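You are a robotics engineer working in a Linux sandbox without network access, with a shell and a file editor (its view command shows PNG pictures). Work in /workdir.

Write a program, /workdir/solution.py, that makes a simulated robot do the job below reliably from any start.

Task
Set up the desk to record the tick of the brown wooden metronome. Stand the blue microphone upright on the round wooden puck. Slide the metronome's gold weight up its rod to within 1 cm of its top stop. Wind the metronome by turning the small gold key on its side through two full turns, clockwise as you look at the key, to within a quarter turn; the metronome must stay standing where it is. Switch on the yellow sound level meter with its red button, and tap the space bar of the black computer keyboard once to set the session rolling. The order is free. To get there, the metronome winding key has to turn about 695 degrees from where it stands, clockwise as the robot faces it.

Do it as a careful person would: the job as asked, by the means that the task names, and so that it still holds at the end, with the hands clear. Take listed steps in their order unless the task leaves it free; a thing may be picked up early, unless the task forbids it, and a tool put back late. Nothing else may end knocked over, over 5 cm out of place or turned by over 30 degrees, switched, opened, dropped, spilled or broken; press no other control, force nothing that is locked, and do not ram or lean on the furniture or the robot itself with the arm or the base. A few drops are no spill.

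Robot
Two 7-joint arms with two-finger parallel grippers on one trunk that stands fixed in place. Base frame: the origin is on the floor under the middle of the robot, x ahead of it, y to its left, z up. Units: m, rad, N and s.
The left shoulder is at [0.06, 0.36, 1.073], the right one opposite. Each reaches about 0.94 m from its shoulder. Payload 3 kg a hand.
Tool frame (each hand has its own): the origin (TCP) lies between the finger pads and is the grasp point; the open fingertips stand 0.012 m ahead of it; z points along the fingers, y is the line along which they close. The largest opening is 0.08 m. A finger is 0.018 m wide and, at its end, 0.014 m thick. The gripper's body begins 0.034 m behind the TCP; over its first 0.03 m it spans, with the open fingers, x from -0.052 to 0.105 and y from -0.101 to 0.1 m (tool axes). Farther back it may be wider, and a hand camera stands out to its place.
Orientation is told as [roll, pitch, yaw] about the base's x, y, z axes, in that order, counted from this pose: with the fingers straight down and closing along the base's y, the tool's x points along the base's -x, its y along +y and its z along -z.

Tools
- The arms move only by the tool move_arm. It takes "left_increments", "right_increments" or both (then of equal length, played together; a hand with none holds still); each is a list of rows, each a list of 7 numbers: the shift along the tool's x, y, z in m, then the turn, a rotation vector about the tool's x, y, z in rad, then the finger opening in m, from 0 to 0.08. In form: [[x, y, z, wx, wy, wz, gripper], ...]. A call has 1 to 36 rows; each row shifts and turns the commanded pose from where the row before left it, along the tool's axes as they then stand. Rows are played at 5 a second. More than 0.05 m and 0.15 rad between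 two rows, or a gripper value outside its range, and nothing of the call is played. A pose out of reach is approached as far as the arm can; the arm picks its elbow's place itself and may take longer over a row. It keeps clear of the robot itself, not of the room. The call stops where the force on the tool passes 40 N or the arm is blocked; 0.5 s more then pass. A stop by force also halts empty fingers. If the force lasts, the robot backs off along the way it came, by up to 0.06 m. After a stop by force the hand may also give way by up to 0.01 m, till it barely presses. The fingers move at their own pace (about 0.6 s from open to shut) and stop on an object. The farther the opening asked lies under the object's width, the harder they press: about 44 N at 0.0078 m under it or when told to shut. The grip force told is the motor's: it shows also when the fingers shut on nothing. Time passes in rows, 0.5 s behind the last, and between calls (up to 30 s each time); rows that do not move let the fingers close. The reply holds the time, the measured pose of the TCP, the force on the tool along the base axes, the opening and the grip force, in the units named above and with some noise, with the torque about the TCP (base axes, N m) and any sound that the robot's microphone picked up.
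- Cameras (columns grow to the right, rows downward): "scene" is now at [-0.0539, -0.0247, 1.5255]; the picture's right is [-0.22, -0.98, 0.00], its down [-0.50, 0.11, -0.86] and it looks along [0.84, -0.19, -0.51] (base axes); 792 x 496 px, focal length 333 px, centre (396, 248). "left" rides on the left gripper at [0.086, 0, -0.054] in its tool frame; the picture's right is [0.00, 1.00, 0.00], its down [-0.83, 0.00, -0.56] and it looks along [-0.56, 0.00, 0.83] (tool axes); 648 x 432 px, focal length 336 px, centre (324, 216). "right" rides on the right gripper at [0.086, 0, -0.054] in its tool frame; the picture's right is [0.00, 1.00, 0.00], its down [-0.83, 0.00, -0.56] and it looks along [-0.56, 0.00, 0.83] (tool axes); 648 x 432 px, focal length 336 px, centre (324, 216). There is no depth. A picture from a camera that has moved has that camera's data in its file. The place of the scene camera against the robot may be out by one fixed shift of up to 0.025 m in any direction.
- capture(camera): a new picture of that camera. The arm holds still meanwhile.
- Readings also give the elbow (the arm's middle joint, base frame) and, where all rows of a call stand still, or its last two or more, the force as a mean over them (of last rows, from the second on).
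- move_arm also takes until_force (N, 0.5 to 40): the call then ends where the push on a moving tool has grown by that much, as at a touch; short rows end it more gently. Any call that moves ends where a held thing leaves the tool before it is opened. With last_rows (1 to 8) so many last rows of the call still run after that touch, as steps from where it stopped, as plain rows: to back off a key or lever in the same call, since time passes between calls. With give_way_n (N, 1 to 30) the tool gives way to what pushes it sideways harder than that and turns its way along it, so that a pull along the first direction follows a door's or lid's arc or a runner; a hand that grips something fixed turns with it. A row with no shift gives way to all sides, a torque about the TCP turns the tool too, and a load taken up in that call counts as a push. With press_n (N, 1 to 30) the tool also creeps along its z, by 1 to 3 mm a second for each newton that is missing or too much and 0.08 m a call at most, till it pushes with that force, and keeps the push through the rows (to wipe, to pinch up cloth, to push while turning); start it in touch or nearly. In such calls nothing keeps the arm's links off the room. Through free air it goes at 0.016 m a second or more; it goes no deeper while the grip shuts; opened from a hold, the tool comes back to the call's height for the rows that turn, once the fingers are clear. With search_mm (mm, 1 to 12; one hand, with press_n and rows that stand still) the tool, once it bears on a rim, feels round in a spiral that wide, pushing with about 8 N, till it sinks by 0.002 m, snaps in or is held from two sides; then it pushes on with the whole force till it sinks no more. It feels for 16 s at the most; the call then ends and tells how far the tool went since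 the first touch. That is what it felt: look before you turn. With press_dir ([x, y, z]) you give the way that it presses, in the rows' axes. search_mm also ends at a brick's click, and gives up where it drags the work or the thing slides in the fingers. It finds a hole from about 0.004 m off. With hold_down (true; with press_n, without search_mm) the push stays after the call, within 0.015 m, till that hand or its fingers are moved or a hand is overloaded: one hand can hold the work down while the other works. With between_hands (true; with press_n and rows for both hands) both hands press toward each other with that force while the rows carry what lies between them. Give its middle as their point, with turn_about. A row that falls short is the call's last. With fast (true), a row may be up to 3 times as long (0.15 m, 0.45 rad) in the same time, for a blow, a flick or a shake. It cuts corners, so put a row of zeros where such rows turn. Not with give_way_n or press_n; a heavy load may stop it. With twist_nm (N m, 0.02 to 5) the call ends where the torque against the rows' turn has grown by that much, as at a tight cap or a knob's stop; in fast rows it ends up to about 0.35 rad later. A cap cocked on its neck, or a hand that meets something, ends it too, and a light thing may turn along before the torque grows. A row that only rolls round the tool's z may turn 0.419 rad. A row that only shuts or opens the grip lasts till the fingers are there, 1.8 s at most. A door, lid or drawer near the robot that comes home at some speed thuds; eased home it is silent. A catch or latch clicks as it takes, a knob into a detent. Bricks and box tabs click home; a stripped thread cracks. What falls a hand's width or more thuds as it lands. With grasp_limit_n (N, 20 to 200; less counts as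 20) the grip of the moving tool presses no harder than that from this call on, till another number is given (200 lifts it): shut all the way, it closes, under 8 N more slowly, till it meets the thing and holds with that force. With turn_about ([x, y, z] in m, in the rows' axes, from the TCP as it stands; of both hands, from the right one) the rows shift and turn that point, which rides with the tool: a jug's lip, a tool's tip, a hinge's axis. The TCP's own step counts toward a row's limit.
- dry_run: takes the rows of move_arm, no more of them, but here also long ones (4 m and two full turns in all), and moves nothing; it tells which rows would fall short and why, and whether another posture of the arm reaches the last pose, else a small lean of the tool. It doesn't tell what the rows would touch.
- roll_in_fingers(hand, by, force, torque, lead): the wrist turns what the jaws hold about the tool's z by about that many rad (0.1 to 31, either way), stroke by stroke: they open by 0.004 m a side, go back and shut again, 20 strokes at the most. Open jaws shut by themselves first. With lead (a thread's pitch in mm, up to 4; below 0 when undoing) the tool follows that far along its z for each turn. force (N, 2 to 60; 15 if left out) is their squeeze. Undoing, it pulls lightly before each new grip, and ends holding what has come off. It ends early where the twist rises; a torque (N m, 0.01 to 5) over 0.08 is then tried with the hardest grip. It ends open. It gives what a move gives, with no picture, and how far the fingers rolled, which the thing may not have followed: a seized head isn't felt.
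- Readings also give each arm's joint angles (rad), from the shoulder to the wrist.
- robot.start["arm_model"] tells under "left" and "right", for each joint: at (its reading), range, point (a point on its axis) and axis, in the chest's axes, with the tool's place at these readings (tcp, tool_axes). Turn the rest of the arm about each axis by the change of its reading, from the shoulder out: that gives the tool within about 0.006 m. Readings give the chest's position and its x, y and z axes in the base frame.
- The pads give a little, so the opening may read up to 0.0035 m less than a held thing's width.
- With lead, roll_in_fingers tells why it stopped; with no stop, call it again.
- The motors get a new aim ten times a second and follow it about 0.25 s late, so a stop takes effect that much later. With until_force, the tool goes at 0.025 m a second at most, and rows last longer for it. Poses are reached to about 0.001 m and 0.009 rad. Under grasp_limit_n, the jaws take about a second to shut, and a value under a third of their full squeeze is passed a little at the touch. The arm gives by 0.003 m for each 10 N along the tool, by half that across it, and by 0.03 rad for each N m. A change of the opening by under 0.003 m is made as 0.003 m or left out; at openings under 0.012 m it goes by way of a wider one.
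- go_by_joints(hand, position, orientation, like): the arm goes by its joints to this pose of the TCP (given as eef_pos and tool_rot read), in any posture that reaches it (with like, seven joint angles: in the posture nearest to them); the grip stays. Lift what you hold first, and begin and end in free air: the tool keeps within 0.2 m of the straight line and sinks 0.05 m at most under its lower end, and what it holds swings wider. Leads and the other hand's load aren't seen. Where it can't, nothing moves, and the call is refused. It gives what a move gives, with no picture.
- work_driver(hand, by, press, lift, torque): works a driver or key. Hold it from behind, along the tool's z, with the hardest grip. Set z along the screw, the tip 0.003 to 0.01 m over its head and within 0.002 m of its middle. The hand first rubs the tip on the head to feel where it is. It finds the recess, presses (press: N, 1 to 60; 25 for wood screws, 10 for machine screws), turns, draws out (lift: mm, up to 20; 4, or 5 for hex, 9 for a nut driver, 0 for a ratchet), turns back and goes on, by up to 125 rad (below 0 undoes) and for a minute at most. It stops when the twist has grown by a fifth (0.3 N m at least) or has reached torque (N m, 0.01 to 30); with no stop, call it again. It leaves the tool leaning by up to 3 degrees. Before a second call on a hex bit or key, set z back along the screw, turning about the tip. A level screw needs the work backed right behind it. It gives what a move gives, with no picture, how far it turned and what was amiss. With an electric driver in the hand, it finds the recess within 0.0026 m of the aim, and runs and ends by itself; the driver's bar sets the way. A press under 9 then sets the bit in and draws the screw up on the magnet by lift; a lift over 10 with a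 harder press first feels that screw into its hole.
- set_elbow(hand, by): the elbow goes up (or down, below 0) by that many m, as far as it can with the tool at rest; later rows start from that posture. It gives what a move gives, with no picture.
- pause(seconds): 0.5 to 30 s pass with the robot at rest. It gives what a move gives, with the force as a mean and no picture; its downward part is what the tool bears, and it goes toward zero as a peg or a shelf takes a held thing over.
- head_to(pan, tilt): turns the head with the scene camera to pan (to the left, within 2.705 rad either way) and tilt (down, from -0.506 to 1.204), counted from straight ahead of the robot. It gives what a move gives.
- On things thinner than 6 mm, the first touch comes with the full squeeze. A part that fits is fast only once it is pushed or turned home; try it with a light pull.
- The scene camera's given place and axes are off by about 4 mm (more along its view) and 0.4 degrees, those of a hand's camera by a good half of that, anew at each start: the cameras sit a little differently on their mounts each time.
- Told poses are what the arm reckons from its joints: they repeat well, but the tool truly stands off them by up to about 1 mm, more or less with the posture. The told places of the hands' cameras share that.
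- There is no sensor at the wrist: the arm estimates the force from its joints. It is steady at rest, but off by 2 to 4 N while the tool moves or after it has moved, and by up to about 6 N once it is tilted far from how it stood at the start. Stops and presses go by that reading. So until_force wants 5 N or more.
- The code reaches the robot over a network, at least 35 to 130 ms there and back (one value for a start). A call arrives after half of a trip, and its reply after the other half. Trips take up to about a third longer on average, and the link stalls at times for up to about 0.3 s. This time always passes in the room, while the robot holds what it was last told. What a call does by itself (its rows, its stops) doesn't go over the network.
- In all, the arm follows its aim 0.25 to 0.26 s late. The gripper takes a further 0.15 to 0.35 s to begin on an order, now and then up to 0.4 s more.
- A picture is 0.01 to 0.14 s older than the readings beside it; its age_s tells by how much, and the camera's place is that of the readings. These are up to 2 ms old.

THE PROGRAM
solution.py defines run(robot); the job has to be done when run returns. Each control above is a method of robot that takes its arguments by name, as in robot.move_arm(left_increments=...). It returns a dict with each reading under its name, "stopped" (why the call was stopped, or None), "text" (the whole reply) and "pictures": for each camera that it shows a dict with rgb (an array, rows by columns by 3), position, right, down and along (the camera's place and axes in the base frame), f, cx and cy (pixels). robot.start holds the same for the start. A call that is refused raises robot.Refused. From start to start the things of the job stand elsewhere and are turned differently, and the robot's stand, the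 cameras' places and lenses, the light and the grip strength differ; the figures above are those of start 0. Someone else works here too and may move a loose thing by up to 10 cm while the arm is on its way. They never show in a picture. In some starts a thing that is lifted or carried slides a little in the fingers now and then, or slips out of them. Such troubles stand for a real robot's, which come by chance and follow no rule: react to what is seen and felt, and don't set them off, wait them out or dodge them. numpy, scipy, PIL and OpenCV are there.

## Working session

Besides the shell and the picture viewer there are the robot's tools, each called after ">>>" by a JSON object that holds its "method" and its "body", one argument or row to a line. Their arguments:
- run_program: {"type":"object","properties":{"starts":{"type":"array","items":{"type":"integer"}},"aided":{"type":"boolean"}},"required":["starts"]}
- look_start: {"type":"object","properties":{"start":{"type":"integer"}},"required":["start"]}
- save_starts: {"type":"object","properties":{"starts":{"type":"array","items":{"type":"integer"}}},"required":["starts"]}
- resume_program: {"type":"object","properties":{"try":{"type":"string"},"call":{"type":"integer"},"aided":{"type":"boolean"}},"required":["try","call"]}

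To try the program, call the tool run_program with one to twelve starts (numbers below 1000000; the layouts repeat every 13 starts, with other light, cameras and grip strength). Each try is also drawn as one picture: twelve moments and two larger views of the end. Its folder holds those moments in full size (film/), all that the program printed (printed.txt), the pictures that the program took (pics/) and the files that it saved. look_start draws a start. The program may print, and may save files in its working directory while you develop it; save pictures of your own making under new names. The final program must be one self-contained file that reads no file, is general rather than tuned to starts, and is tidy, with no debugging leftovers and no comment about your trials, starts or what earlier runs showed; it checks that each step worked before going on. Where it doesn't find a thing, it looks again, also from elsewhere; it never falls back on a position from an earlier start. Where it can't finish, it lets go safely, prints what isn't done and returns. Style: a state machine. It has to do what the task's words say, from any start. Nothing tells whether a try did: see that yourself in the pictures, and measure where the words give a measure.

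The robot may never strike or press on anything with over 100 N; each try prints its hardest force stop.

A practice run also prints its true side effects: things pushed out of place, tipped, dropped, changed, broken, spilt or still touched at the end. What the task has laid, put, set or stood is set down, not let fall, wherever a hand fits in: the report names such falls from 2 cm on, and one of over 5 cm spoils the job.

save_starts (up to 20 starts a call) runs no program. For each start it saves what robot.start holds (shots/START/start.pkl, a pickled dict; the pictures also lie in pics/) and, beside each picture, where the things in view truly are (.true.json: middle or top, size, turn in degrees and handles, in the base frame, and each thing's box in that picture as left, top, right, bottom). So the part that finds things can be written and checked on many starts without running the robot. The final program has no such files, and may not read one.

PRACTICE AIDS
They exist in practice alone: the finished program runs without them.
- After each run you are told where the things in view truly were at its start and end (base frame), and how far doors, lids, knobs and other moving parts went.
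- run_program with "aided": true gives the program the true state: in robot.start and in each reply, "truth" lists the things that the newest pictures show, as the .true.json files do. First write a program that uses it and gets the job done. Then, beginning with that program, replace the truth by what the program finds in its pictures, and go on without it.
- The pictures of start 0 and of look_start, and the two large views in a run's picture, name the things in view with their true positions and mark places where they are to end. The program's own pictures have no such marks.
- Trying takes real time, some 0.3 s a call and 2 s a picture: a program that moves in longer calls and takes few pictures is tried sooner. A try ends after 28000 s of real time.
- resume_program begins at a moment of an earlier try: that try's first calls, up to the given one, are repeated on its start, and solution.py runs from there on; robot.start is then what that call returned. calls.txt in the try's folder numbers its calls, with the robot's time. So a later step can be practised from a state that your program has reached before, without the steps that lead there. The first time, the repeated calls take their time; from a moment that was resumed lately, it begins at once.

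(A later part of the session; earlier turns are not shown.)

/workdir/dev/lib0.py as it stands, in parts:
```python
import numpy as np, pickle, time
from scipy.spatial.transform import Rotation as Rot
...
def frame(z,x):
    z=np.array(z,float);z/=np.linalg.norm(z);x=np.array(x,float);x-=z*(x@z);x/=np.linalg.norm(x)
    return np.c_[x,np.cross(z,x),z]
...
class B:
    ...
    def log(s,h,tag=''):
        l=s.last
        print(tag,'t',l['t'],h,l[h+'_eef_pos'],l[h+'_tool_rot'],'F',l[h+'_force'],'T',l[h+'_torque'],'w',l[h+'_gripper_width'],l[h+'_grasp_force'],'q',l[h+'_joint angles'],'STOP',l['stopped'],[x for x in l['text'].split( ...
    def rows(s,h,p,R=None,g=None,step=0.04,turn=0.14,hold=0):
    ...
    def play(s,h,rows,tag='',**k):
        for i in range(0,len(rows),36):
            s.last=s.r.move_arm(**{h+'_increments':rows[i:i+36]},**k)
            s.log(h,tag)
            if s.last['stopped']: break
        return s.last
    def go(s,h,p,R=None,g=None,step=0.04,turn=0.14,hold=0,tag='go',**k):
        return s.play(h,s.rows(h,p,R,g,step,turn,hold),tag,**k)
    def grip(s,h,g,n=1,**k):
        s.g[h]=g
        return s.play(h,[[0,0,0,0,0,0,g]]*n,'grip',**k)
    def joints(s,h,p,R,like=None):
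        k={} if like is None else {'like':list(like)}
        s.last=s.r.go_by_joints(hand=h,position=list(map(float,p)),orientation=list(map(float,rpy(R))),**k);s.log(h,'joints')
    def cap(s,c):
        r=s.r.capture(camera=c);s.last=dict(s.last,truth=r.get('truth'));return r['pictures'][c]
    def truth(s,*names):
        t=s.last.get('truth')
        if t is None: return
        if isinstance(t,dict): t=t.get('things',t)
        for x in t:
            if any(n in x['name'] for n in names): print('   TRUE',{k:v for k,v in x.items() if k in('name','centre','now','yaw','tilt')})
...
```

View /workdir/v/a.png

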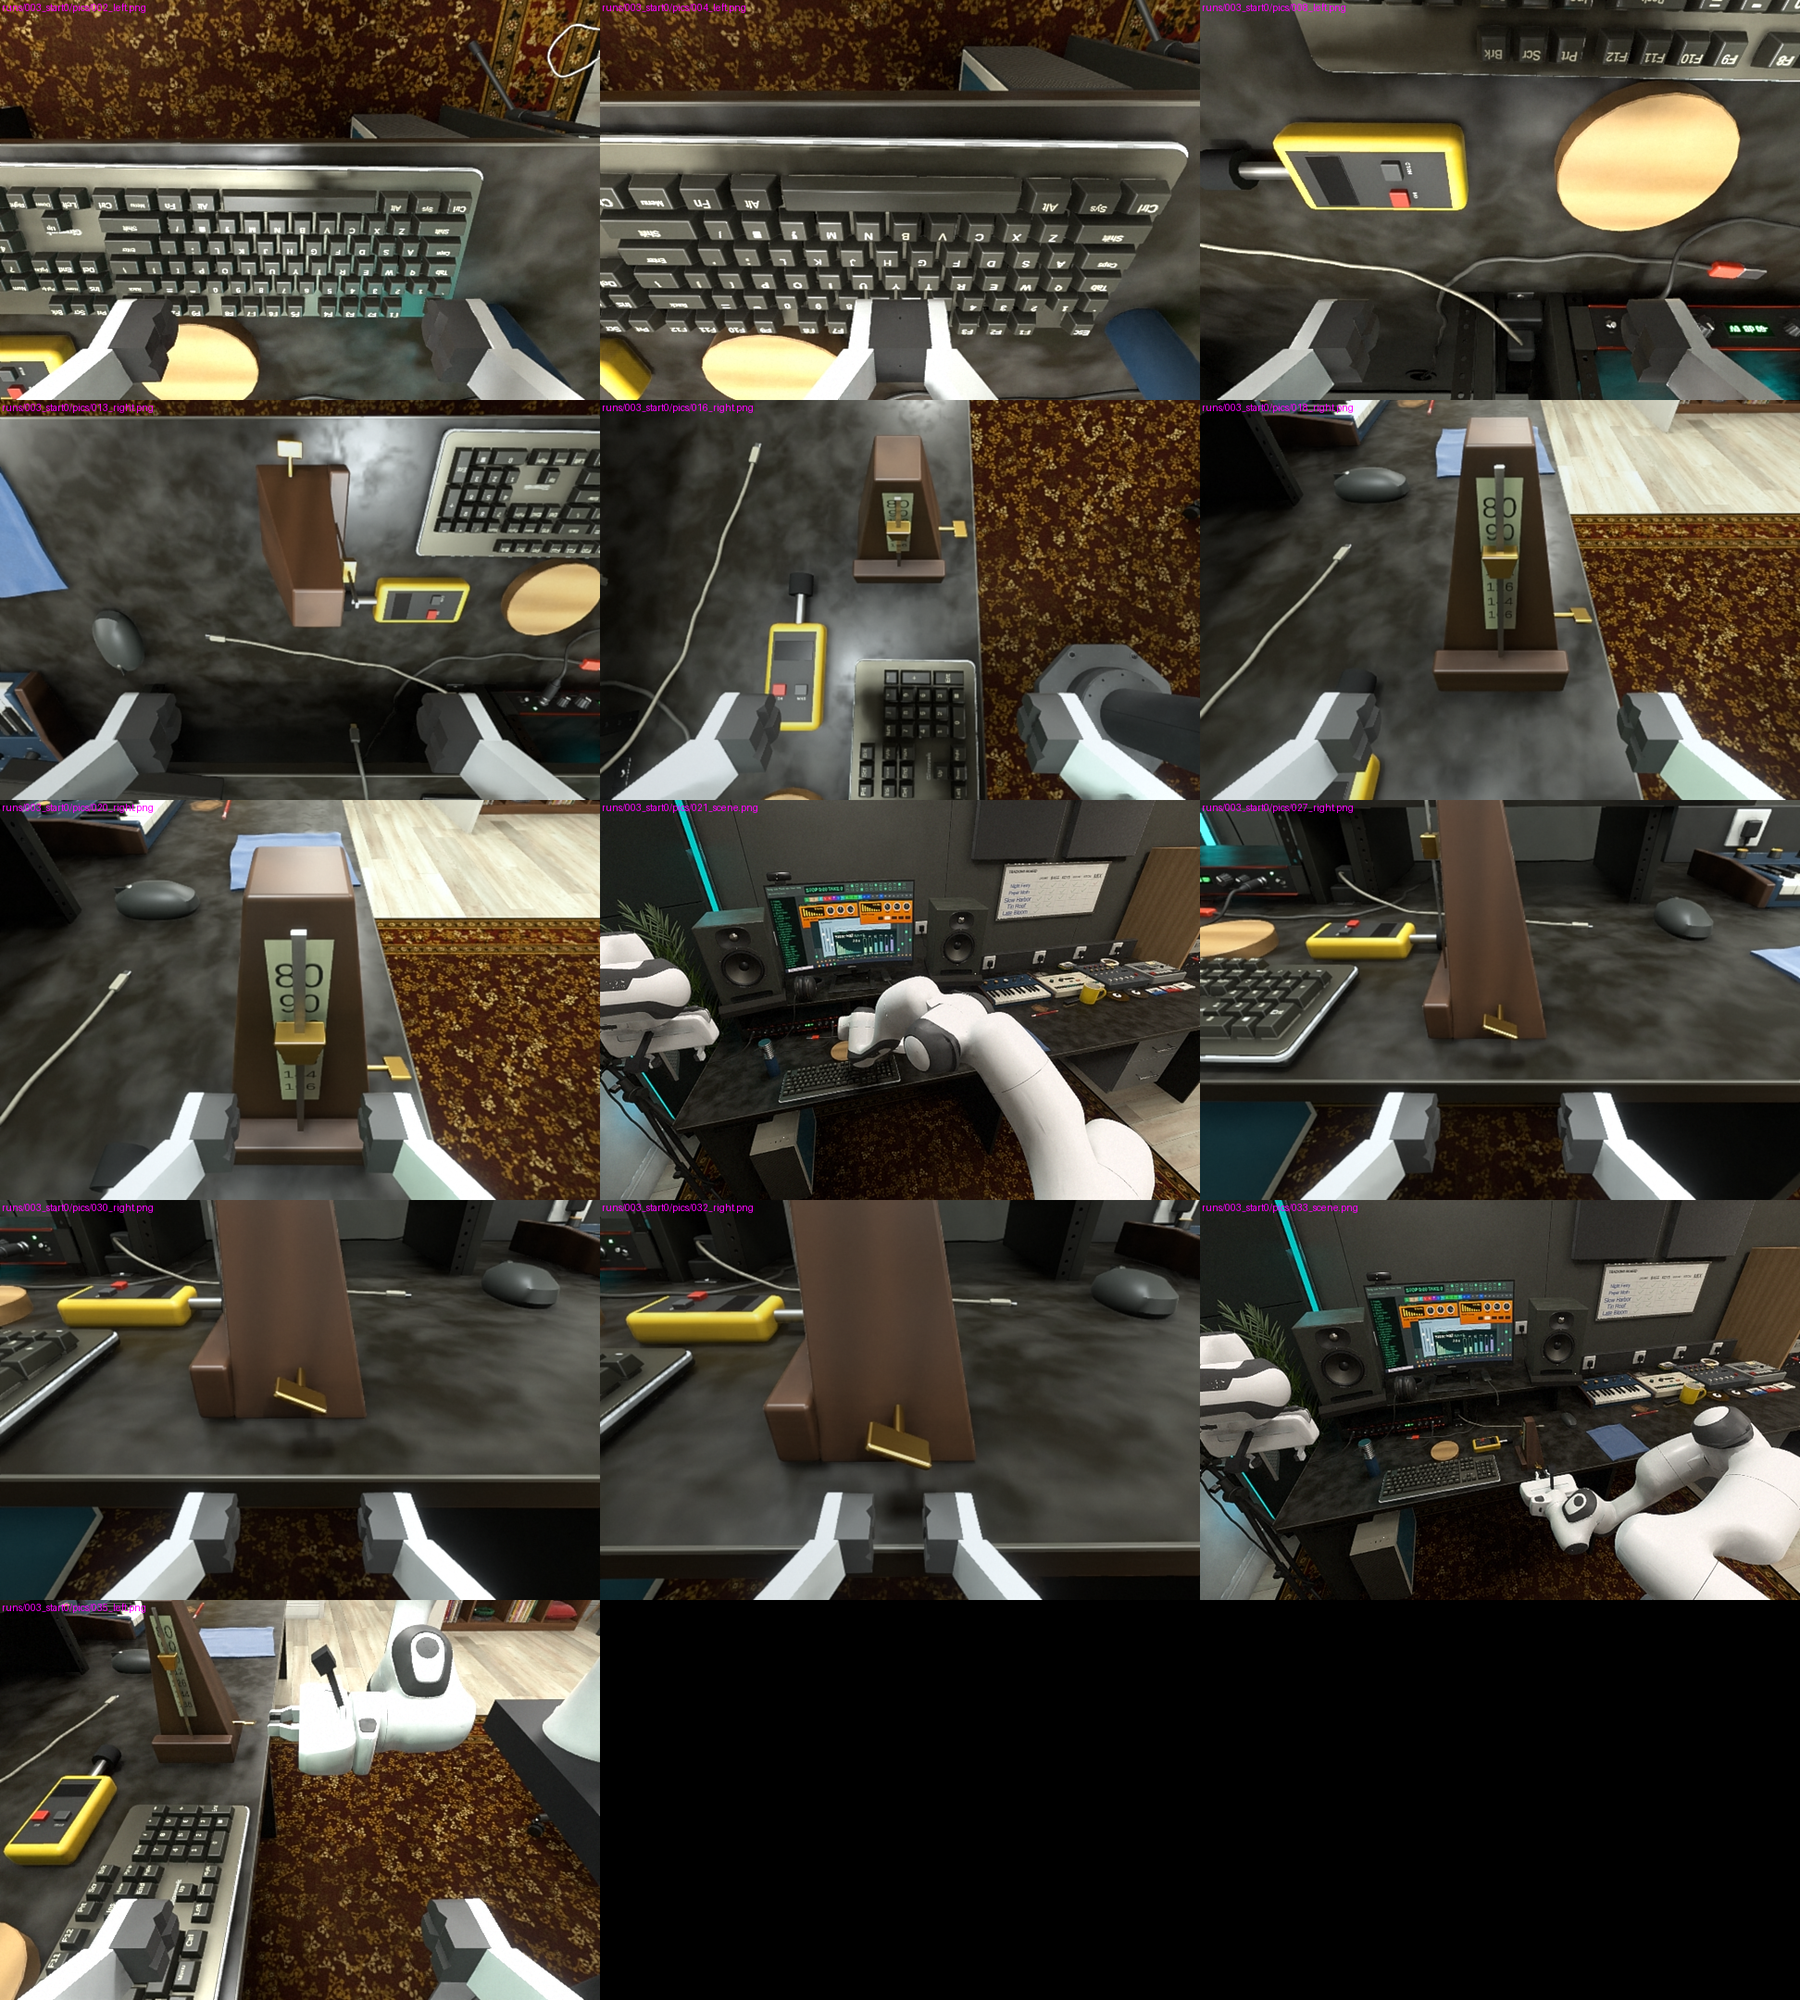

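```bash
cd /workdir; cut -c1-150 runs/003_start0/printed.txt | head -24; cat > dev/u.py <<'E'
import numpy as np, json, cv2, pickle, glob
from PIL import Image, ImageDraw
np.set_printoptions(precision=4,suppress=True,linewidth=200)
def load(f):
    d=json.load(open(f[:-4]+'.json'));d={k:(np.array(v) if isinstance(v,list) else v) for k,v in d.items()}
    d['rgb']=np.array(Image.open(f).convert('RGB'));return d
def proj(p,P):
    d=np.array(P,float)-p['position'];z=d@p['along']
    return np.stack([p['cx']+p['f']*(d@p['right'])/z,p['cy']+p['f']*(d@p['down'])/z],-1)
def ray(p,uv):
    return p['along']+(uv[0]-p['cx'])/p['f']*p['right']+(uv[1]-p['cy'])/p['f']*p['down']
def hit(p,uv,ax,val):
    r=ray(p,uv);return p['position']+r*(val-p['position'][ax])/r[ax]
def tri(obs):
    A=np.zeros((3,3));b=np.zeros(3)
    for p,uv in obs:
        r=ray(p,uv);r/=np.linalg.norm(r);M=np.eye(3)-np.outer(r,r);A+=M;b+=M@p['position']
    return np.linalg.solve(A,b)
def zoom(f,box,k,grid=20):
    im=Image.open(f).convert('RGB').crop(box);im=im.resize((im.width*k,im.height*k),Image.BICUBIC)
    im=im.point(lambda v:255*(v/255)**0.75);d=ImageDraw.Draw(im)
    for x in range(-(-box[0]//grid)*grid,box[2],grid):
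        for y in range(-(-box[1]//grid)*grid,box[3],grid):
            X,Y=(x-box[0])*k,(y-box[1])*k;d.line([X-2,Y,X+2,Y],fill=(0,255,255));d.line([X,Y-2,X,Y+2],fill=(0,255,255))
        d.text(((x-box[0])*k,0),str(x),fill=(0,255,255))
    for y in range(-(-box[1]//grid)*grid,box[3],grid): d.text((0,(y-box[1])*k),str(y),fill=(0,255,255))
    return im
def side(ims,out):
    M=Image.new('RGB',(sum(i.width for i in ims),max(i.height for i in ims)));x=0
    for i in ims: M.paste(i,(x,0));x+=i.width
    M.save(out)
E
python3 - <<'E'
import sys;sys.path.insert(0,'dev')
from u import *
d='runs/003_start0/pics/'
side([zoom(d+'020_right.png',(230,30,460,400),3),zoom(d+'032_right.png',(160,130,430,400),4)],'v/a.png')
E
```

```text
go t 1.4 left [0.6201, 0.1302, 0.9306] [0.003, 0.194, 0.0] F [-0.8, 0.0, -0.6] T [-0.04, -0.01, -0.01] w 0.0799 0.0 q [0.305, 0.428, 0.075, 1.824, 0.0
go t 3.1 left [0.64, 0.1296, 0.8596] [-0.002, 0.002, -0.002] F [0.2, 0.7, -0.7] T [-0.08, 0.09, -0.07] w 0.0 33.6 q [0.337, 0.511, 0.042, 1.932, -0.03
go t 4.6 left [0.6402, 0.1298, 1.0004] [-0.002, 0.002, -0.002] F [-0.9, 0.8, -0.1] T [-0.07, 0.04, -0.16] w 0.0 33.7 q [0.328, 0.295, 0.052, 1.862, -0
go t 6.8 left [0.7747, -0.0709, 0.9147] [-0.002, -0.166, 0.005] F [0.2, 0.8, 0.5] T [0.02, 0.02, -0.22] w 0.0797 0.1 q [0.552, 1.229, 0.031, 0.539, -0
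go t 10.1 left [0.6011, 0.0997, 1.0496] [0.002, -0.006, 0.002] F [0.4, -0.1, 0.8] T [0.02, 0.05, -0.01] w 0.0797 0.1 q [0.428, 0.173, 0.023, 1.904, -0
go t 12.5 left [0.4997, 0.4, 1.1002] [-0.002, 0.005, -0.004] F [-0.6, -1.6, -0.6] T [0.37, 0.1, -0.12] w 0.0797 0.1 q [0.162, -0.351, -0.234, 2.356, -
go t 14.1 right [0.6604, -0.32, 1.0805] [0.0, 0.002, -0.002] F [-2.3, -0.7, -0.2] T [0.08, -0.22, 0.04] w 0.0799 0.1 q [0.023, 0.157, 0.047, 1.843, -0
go t 17.6 right [0.6988, -0.1506, 1.0496] [0.0, 0.789, 1.573] F [-0.7, -2.0, -1.1] T [0.11, -0.04, 0.1] w 0.0799 0.1 q [0.4, 0.675, 0.182, 1.21, -0.76
go t 19.3 right [0.7003, -0.179, 0.9204] [-0.016, 1.325, 1.557] F [-1.4, -2.6, -4.5] T [-0.28, 0.08, 0.3] w 0.0799 0.0 q [0.565, 1.031, 0.007, 1.108, 
go t 21.0 right [0.7003, -0.2402, 0.9098] [-0.014, 1.325, 1.559] F [-0.2, -3.6, -2.1] T [0.0, 0.13, 0.27] w 0.04 0.2 q [0.494, 0.927, -0.012, 1.319, -
   TRUE {'name': 'metronome weight', 'centre': [0.7, -0.28, 0.902], 'now': 0.04}
   TRUE {'name': 'metronome winding key', 'centre': [0.629, -0.33, 0.79], 'now': 25.0}
   TRUE {'name': 'metronome rod', 'centre': [0.7, -0.28, 0.877], 'now': 0.0}
   TRUE {'name': 'metronome', 'centre': [0.7, -0.319, 0.86], 'yaw': 180.0, 'tilt': 0}
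go t 22.6 right [0.7002, -0.1493, 0.9496] [-0.012, 1.323, 1.56] F [-1.1, -3.1, -1.6] T [0.06, -0.01, 0.31] w 0.04 0.1 q [0.613, 1.061, -0.007, 0.984, 
go t 25.0 right [0.5515, -0.2, 1.0503] [0.002, 0.793, 1.569] F [-0.5, -3.7, -0.7] T [0.21, 0.01, 0.19] w 0.04 0.0 q [0.37, 0.171, 0.195, 1.955, -0.672
go t 28.4 right [0.48, -0.3301, 0.9498] [0.003, 0.003, 0.0] F [-1.4, -0.7, -1.8] T [0.15, 0.0, 0.11] w 0.04 0.1 q [0.117, -0.182, -0.047, 2.627, -0.00
solution.py:72: UserWarning: Gimbal lock detected. Setting third angle to zero since it is not possible to uniquely determine all angles.
  b.joints('right',[0.50,-0.33,0.85],frame([1,0,0],[0,0,1]),like=[-0.85,1.0,0.7,2.5,2.75,1.55,-0.6]); b.cap('right')
joints t 33.3 right [0.4999, -0.3302, 0.8504] [-1.934, 1.571, 1.211] F [4.3, -0.4, -1.5] T [-0.06, 0.02, 0.28] w 0.04 0.1 q [-1.421, 1.056, 0.897, 2.8
go t 34.6 right [0.5499, -0.3296, 0.7895] [-2.374, 1.567, 0.772] F [1.6, -1.6, -0.8] T [-0.14, -0.03, 0.43] w 0.04 0.0 q [-1.23, 1.208, 0.784, 2.564, 
go t 36.1 right [0.5855, -0.3299, 0.7899] [-2.17, 1.571, 0.965] F [3.5, 0.1, -1.9] T [0.01, -0.06, 0.23] w 0.016 0.1 q [-1.189, 1.227, 0.824, 2.475, 2
go t 40.7 left [0.5496, 0.0511, 0.9508] [-0.017, 1.37, 1.557] F [1.7, 1.1, -0.2] T [-0.06, -0.09, 0.06] w 0.0797 0.1 q [0.326, 0.335, -0.063, 2.241, 1
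   TRUE {'name': 'metronome weight', 'centre': [0.7, -0.28, 0.902], 'now': 0.04}
```

View /workdir/v/a.png

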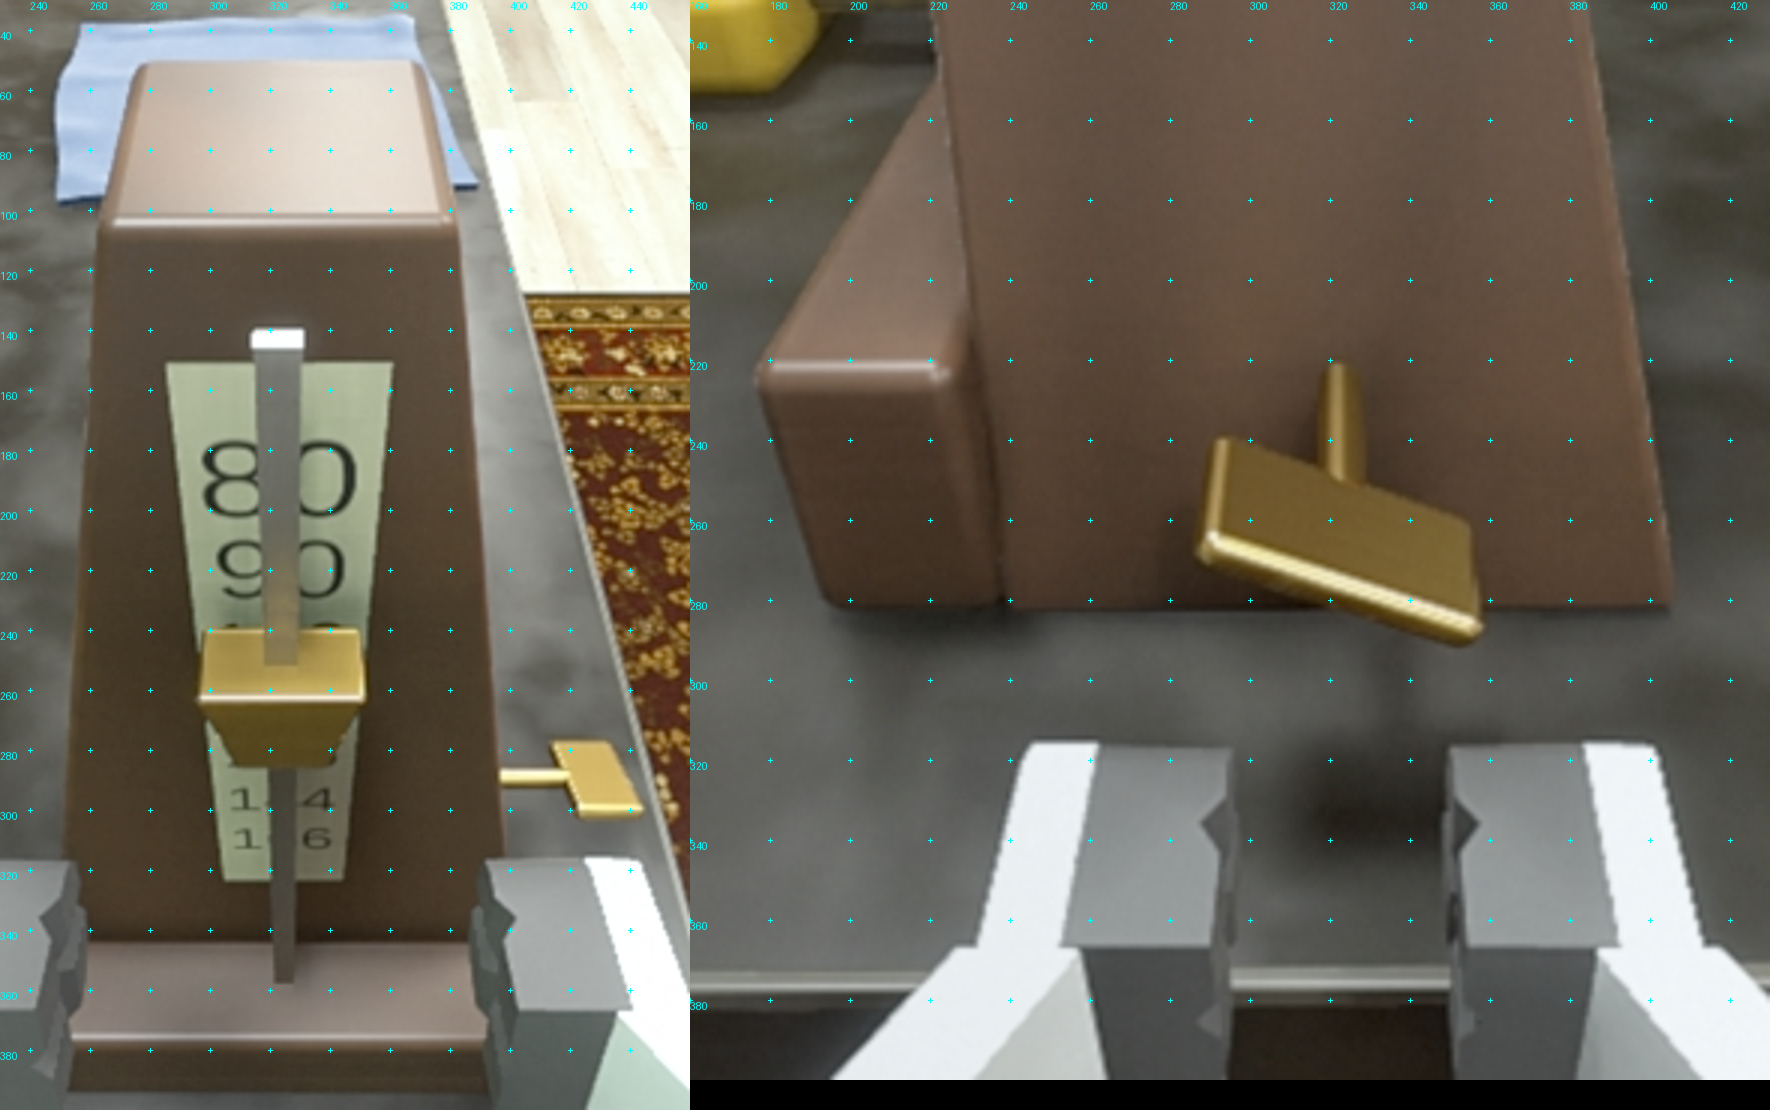

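```bash
cd /workdir; python3 - <<'E'
import sys;sys.path.insert(0,'dev')
from u import *
d='runs/003_start0/pics/'
a=load(d+'020_right.png');b=load(d+'032_right.png')
A=lambda x,y:(230+x/3,30+y/3);Bf=lambda x,y:(160+(x-690)/4,130+y/4)
for n,uv in [('top FL',(100,226)),('top FR',(457,224)),('top BL',(138,62)),('top BR',(415,61))]: print(n,hit(a,A(*uv),2,0.96))
for n,uv in [('card TL',(166,363)),('card TR',(393,361)),('card BL',(222,881)),('card BR',(344,880)),('lip back',(280,942)),('bodyL',(63,850)),('bodyR',(503,850))]: print(n,hit(a,A(*uv),1,-0.29))
for n,uv in [('cap L',(250,347)),('cap R',(305,347)),('cap top',(278,329)),('rod L',(263,665)),('rod R',(298,665)),('rod bottom',(283,983))]: print(n,hit(a,A(*uv),1,-0.279))
z=hit(a,A(280,665),1,-0.279)[2]
for n,uv in [('w BL',(203,631)),('w BR',(360,629)),('w FL',(198,701)),('w FR',(365,699))]: print(n,hit(a,A(*uv),2,z))
y=hit(a,A(280,700),2,z)[1]
for n,uv in [('w lowL',(238,767)),('w lowR',(330,766))]: print(n,hit(a,A(*uv),1,y))
print('lip front',hit(a,A(280,1040),1,-0.268))
for n,uv in [('lip foot',(826,605)),('body foot F',(1003,608)),('body foot B',(1671,605)),('desk edge',(1340,985))]: print(n,hit(b,Bf(*uv),2,0.76))
for n,uv in [('lip top F',(757,372)),('lip top B',(960,372))]: print(n,hit(b,Bf(*uv),0,0.645))
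print('wing far +y',tri([(a,A(578,808)),(b,Bf(1218,440))]))
print('wing near +y',tri([(a,A(640,808)),(b,Bf(1206,540))]))
print('wing far -y',tri([(a,A(552,743)),(b,Bf(1471,524))]))
print('wing near -y',tri([(a,A(610,742)),(b,Bf(1480,625))]))
print(proj(b,[0.629,-0.33,0.79]),proj(b,[0.64,-0.33,0.79]),proj(b,[0.65,-0.33,0.79]))
E
```

```text
top FL [ 0.715  -0.2877  0.96  ]
top FR [ 0.6844 -0.2879  0.96  ]
top BL [ 0.7149 -0.3212  0.96  ]
top BR [ 0.6851 -0.3213  0.96  ]
card TL [ 0.711  -0.29    0.9437]
card TR [ 0.6884 -0.29    0.9439]
card BL [ 0.7111 -0.29    0.8228]
card BR [ 0.6881 -0.29    0.8232]
lip back [ 0.7003 -0.29    0.7924]
bodyL [ 0.739  -0.29    0.8359]
bodyR [ 0.6601 -0.29    0.8357]
cap L [ 0.7021 -0.279   0.9537]
cap R [ 0.6974 -0.279   0.9537]
cap top [ 0.6997 -0.279   0.9556]
rod L [ 0.7018 -0.279   0.9078]
rod R [ 0.6976 -0.279   0.9078]
rod bottom [ 0.6997 -0.279   0.8   ]
w BL [ 0.7092 -0.2841  0.9078]
w BR [ 0.69   -0.2844  0.9078]
w FL [ 0.7092 -0.2739  0.9078]
w FR [ 0.6899 -0.2742  0.9078]
w lowL [ 0.7051 -0.2741  0.8926]
w lowR [ 0.6935 -0.2741  0.8928]
lip front [ 0.7002 -0.268   0.8012]
lip foot [ 0.6452 -0.2696  0.76  ]
body foot F [ 0.6445 -0.2907  0.76  ]
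body foot B [ 0.6443 -0.3697  0.76  ]
desk edge [ 0.5976 -0.3303  0.76  ]
lip top F [ 0.645  -0.2699  0.794 ]
lip top B [ 0.645  -0.291   0.7938]
wing far +y [ 0.6321 -0.3192  0.7951]
wing near +y [ 0.6179 -0.3192  0.7951]
wing far -y [ 0.6317 -0.3436  0.7841]
wing near -y [ 0.6173 -0.3433  0.7848]
[321.047  254.6206] [321.0569 237.0955] [321.0649 223.0509]
```

```bash
cd /workdir; python3 - <<'E'
s=open('dev/lib0.py').read()
s=s.replace("import numpy as np, pickle, time","import numpy as np, pickle, time, warnings\nwarnings.simplefilter('ignore')")
s=s.replace("if not x.startswith(('left_','right_','t:','chest','head'))","if not x.startswith(('left_','right_','t:','chest','head')) and 'allow a turn' not in x")
open('dev/lib0.py','w').write(s)
E
cat > dev/e2.py <<'E'
def run(robot):
    b=B(robot)
    D=frame([0,0,-1],[-1,0,0])
    b.go('left',[0.5,0.4,1.1],D)
    W=frame([0,-1,-0.25],[0,0,1])
    b.go('right',[0.62,-0.18,1.05],frame([0,-1,-1],[0,0,1]))
    b.go('right',[0.70,-0.22,0.915],W,g=0.034)
    b.go('right',[0.70,-0.272,0.905],W,step=0.015,hold=2); b.cap('right')
    b.grip('right',0.0,grasp_limit_n=20)
    b.grip('right',0.0,3); b.cap('right'); b.truth('metronome')
    for i in range(4):
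        b.play('right',[[*(W.T@[0,0,0.004]),0,0,0,0.0]]*2+[[0,0,0,0,0,0,0]]*2); 
    b.cap('right'); b.truth('metronome')
    b.grip('right',0.034)
    b.go('right',[0.70,-0.22,0.93],W,step=0.02); b.cap('right'); b.truth('metronome')
    b.go('right',[0.55,-0.2,1.05],frame([0,-1,-1],[0,0,1]))
    b.go('right',[0.48,-0.33,0.95],D)
    K=frame([1,0,0],[0,0,1]); roll=lambda a:K@Rot.from_rotvec([0,0,np.radians(a)]).as_matrix()
    b.joints('right',[0.50,-0.33,0.85],K,like=[-0.85,1.0,0.7,2.5,2.75,1.55,-0.6])
    b.go('right',[0.575,-0.33,0.79],roll(-65),g=0.011); b.cap('right')
    a0=-65
    for a1 in (140,140,140,95):
        b.go('right',[0.590,-0.33,0.79],roll(a0),hold=2)
        b.go('right',[0.615,-0.33,0.79],roll(a0),step=0.008,hold=3,until_force=10); b.cap('right')
        b.grip('right',0.0); b.grip('right',0.0,3); b.truth('metronome')
        n=int(np.ceil((a1-a0)/12))
        for k in range(3): b.play('right',[[0,0,0,0,0,np.radians(a1-a0)/3/6,0.0]]*6+[[0,0,0,0,0,0,0]]*2,'roll')
        b.cap('right'); b.truth('metronome')
        b.grip('right',0.012)
        b.go('right',[0.58,-0.33,0.79],step=0.012)
        b.play('right',[[0,0,0,0,0,-np.pi/9,0.012]]*9,'back'); a0=a1-180
        b.cap('right'); b.truth('metronome')
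E
cat dev/lib0.py dev/e2.py > solution.py
```

```text
(no output)
```

>>> {"method": "run_program", "body": {
  "starts": [0],
  "aided": true
}}

```text
start 0: the program ran to its end; ended at 105 s after 73 calls; force stops 0; side effects: none; picture: runs/004_start0/film.png
truly, at the start (base frame, m): ribbon microphone middle [0.775, 0.314, 0.835], turned 64.0 degrees; record rest puck middle [0.82, 0.03, 0.77], turned -90.0 degrees; metronome weight middle [0.7, -0.28, 0.902], slid to 0.04 (shut 0.0, open 0.075); metronome winding key middle [0.629, -0.33, 0.79], turned to 25.0 degrees (shut 0.0, open 360.0); level meter power button middle [0.832, -0.14, 0.791], slid to -0.0 (shut 0.0, open 0.003); space bar middle [0.638, 0.13, 0.784], slid to -0.0 (shut 0.0, open 0.004); metronome rod middle [0.7, -0.28, 0.877], turned to 0.0 degrees (shut 0.0, open 22.0); alt key middle [0.639, 0.201, 0.784], slid to -0.0 (shut 0.0, open 0.004); v key middle [0.657, 0.151, 0.784], slid to -0.0 (shut 0.0, open 0.004); c key middle [0.657, 0.17, 0.784], slid to -0.0 (shut 0.0, open 0.004); b key middle [0.656, 0.133, 0.784], slid to -0.0 (shut 0.0, open 0.004); x key middle [0.657, 0.189, 0.784], slid to -0.0 (shut 0.0, open 0.004); n key middle [0.656, 0.114, 0.784], slid to -0.0 (shut 0.0, open 0.004); system key middle [0.639, 0.224, 0.784], slid to -0.0 (shut 0.0, open 0.004); z key middle [0.657, 0.207, 0.784], slid to -0.0 (shut 0.0, open 0.004); m key middle [0.656, 0.095, 0.784], slid to -0.0 (shut 0.0, open 0.004)
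truly, at the end (base frame, m): ribbon microphone middle [0.775, 0.314, 0.835], turned 64.0 degrees; record rest puck middle [0.82, 0.03, 0.77], turned -90.0 degrees; metronome weight middle [0.701, -0.279, 0.934], slid to 0.072 (shut 0.0, open 0.075); metronome winding key middle [0.63, -0.33, 0.79], turned to 724.1 degrees (shut 0.0, open 360.0); level meter power button middle [0.832, -0.14, 0.791], slid to -0.0 (shut 0.0, open 0.003); space bar middle [0.638, 0.13, 0.784], slid to -0.0 (shut 0.0, open 0.004); metronome middle [0.701, -0.318, 0.86], turned -180.0 degrees; metronome rod middle [0.701, -0.279, 0.877], turned to 0.1 degrees (shut 0.0, open 22.0); keypad enter key middle [0.643, -0.152, 0.784], slid to -0.0 (shut 0.0, open 0.004); keypad plus key middle [0.68, -0.153, 0.784], slid to -0.0 (shut 0.0, open 0.004); keypad period key middle [0.634, -0.134, 0.784], slid to -0.0 (shut 0.0, open 0.004); keypad three key middle [0.653, -0.134, 0.784], slid to -0.0 (shut 0.0, open 0.004); keypad six key middle [0.671, -0.134, 0.784], slid to -0.0 (shut 0.0, open 0.004); keypad minus key middle [0.708, -0.153, 0.784], slid to -0.0 (shut 0.0, open 0.004); keypad nine key middle [0.69, -0.134, 0.784], slid to -0.0 (shut 0.0, open 0.004); keypad two key middle [0.653, -0.115, 0.784], slid to -0.0 (shut 0.0, open 0.004)
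truly, parts that move: metronome weight slides from 0 (shut) to 75 (open) mm: 40 at the start, 40 to 72.4 on the way, 72 at the end; metronome winding key turns from 0 (shut) to 360 (open) degrees: 25 at the start, 25 to 724.1 on the way, 724.1 at the end; level meter power button slides from 0 (shut) to 3 (open) mm: -0 at the start, -0 to -0 on the way, -0 at the end; space bar slides from 0 (shut) to 4 (open) mm: -0 at the start, -0 to -0 on the way, -0 at the end; metronome rod turns from 0 (shut) to 22 (open) degrees: 0 at the start, -0.2 to 0.1 on the way, 0.1 at the end; alt key slides from 0 (shut) to 4 (open) mm: -0 at the start, -0 to -0 on the way, -0 at the end; v key slides from 0 (shut) to 4 (open) mm: -0 at the start, -0 to -0 on the way, -0 at the end; c key slides from 0 (shut) to 4 (open) mm: -0 at the start, -0 to -0 on the way, -0 at the end
.6148, -0.3296, 0.7901] [1.57, 0.867, -1.571] F [3.2, -2.2, -0.8] T [-0.22, 0.07, 0.45] w 0.0036 20.6 q [-0.965, 1.058, 0.752, 2.414, 2.714, 1.431, -1.351] STOP None []
grip t 92.5 right [0.6148, -0.3296, 0.7901] [1.57, 0.867, -1.571] F [3.0, -2.0, -0.8] T [-0.23, 0.03, 0.46] w 0.0036 20.7 q [-0.965, 1.058, 0.752, 2.414, 2.716, 1.431, -1.351] STOP None []
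   TRUE {'name': 'metronome weight', 'centre': [0.701, -0.279, 0.934], 'now': 0.0721}
   TRUE {'name': 'metronome winding key', 'centre': [0.63, -0.329, 0.79], 'now': 589.6}
   TRUE {'name': 'metronome', 'centre': [0.701, -0.318, 0.86], 'yaw': -180.0, 'tilt': 0}
   TRUE {'name': 'metronome rod', 'centre': [0.701, -0.279, 0.877], 'now': -0.0}
roll t 94.7 right [0.6149, -0.3294, 0.7903] [-1.58, 1.494, 1.562] F [2.1, -2.6, 0.4] T [-0.24, 0.2, 0.46] w 0.0036 20.7 q [-1.15, 1.239, 0.85, 2.393, 2.597, 1.325, -0.74] STOP None []
roll t 96.9 right [0.6149, -0.3293, 0.7901] [-1.569, 0.705, 1.573] F [3.4, -0.2, -1.4] T [-0.21, 0.01, 0.46] w 0.0036 20.0 q [-1.314, 1.445, 0.92, 2.367, 2.494, 1.189, -0.122] STOP None []
roll t 99.2 right [0.615, -0.3299, 0.79] [-1.571, -0.077, 1.571] F [2.0, -1.9, -0.9] T [-0.3, 0.09, 0.64] w 0.0038 21.1 q [-1.347, 1.489, 0.929, 2.361, 2.47, 1.159, 0.627] STOP None []
   TRUE {'name': 'metronome weight', 'centre': [0.701, -0.279, 0.934], 'now': 0.072}
   TRUE {'name': 'metronome winding key', 'centre': [0.63, -0.33, 0.79], 'now': 723.9}
   TRUE {'name': 'metronome', 'centre': [0.701, -0.318, 0.86], 'yaw': -180.0, 'tilt': 0}
   TRUE {'name': 'metronome rod', 'centre': [0.701, -0.279, 0.878], 'now': 0.1}
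grip t 100.5 right [0.615, -0.3299, 0.79] [-1.573, -0.085, 1.571] F [2.0, -1.1, -1.7] T [-0.11, 0.0, 0.52] w 0.0118 0.1 q [-1.349, 1.492, 0.929, 2.36, 2.466, 1.159, 0.634] STOP None []
go t 101.9 right [0.5795, -0.3296, 0.79] [-1.573, -0.085, 1.571] F [2.5, -1.9, -0.4] T [0.05, 0.13, 0.47] w 0.0118 0.1 q [-1.408, 1.468, 0.883, 2.457, 2.421, 1.199, 0.625] STOP None []
back t 104.5 right [0.5803, -0.3295, 0.7901] [1.571, 0.08, -1.569] F [3.3, -0.2, -0.5] T [-0.08, 0.07, 0.29] w 0.0118 0.1 q [-0.935, 0.99, 0.696, 2.515, 2.719, 1.522, -2.098] STOP None []
   TRUE {'name': 'metronome weight', 'centre': [0.701, -0.279, 0.934], 'now': 0.072}
   TRUE {'name': 'metronome winding key', 'centre': [0.63, -0.33, 0.79], 'now': 724.1}
   TRUE {'name': 'metronome', 'centre': [0.701, -0.318, 0.86], 'yaw': -180.0, 'tilt': 0}
   TRUE {'name': 'metronome rod', 'centre': [0.701, -0.279, 0.877], 'now': 0.1}
```

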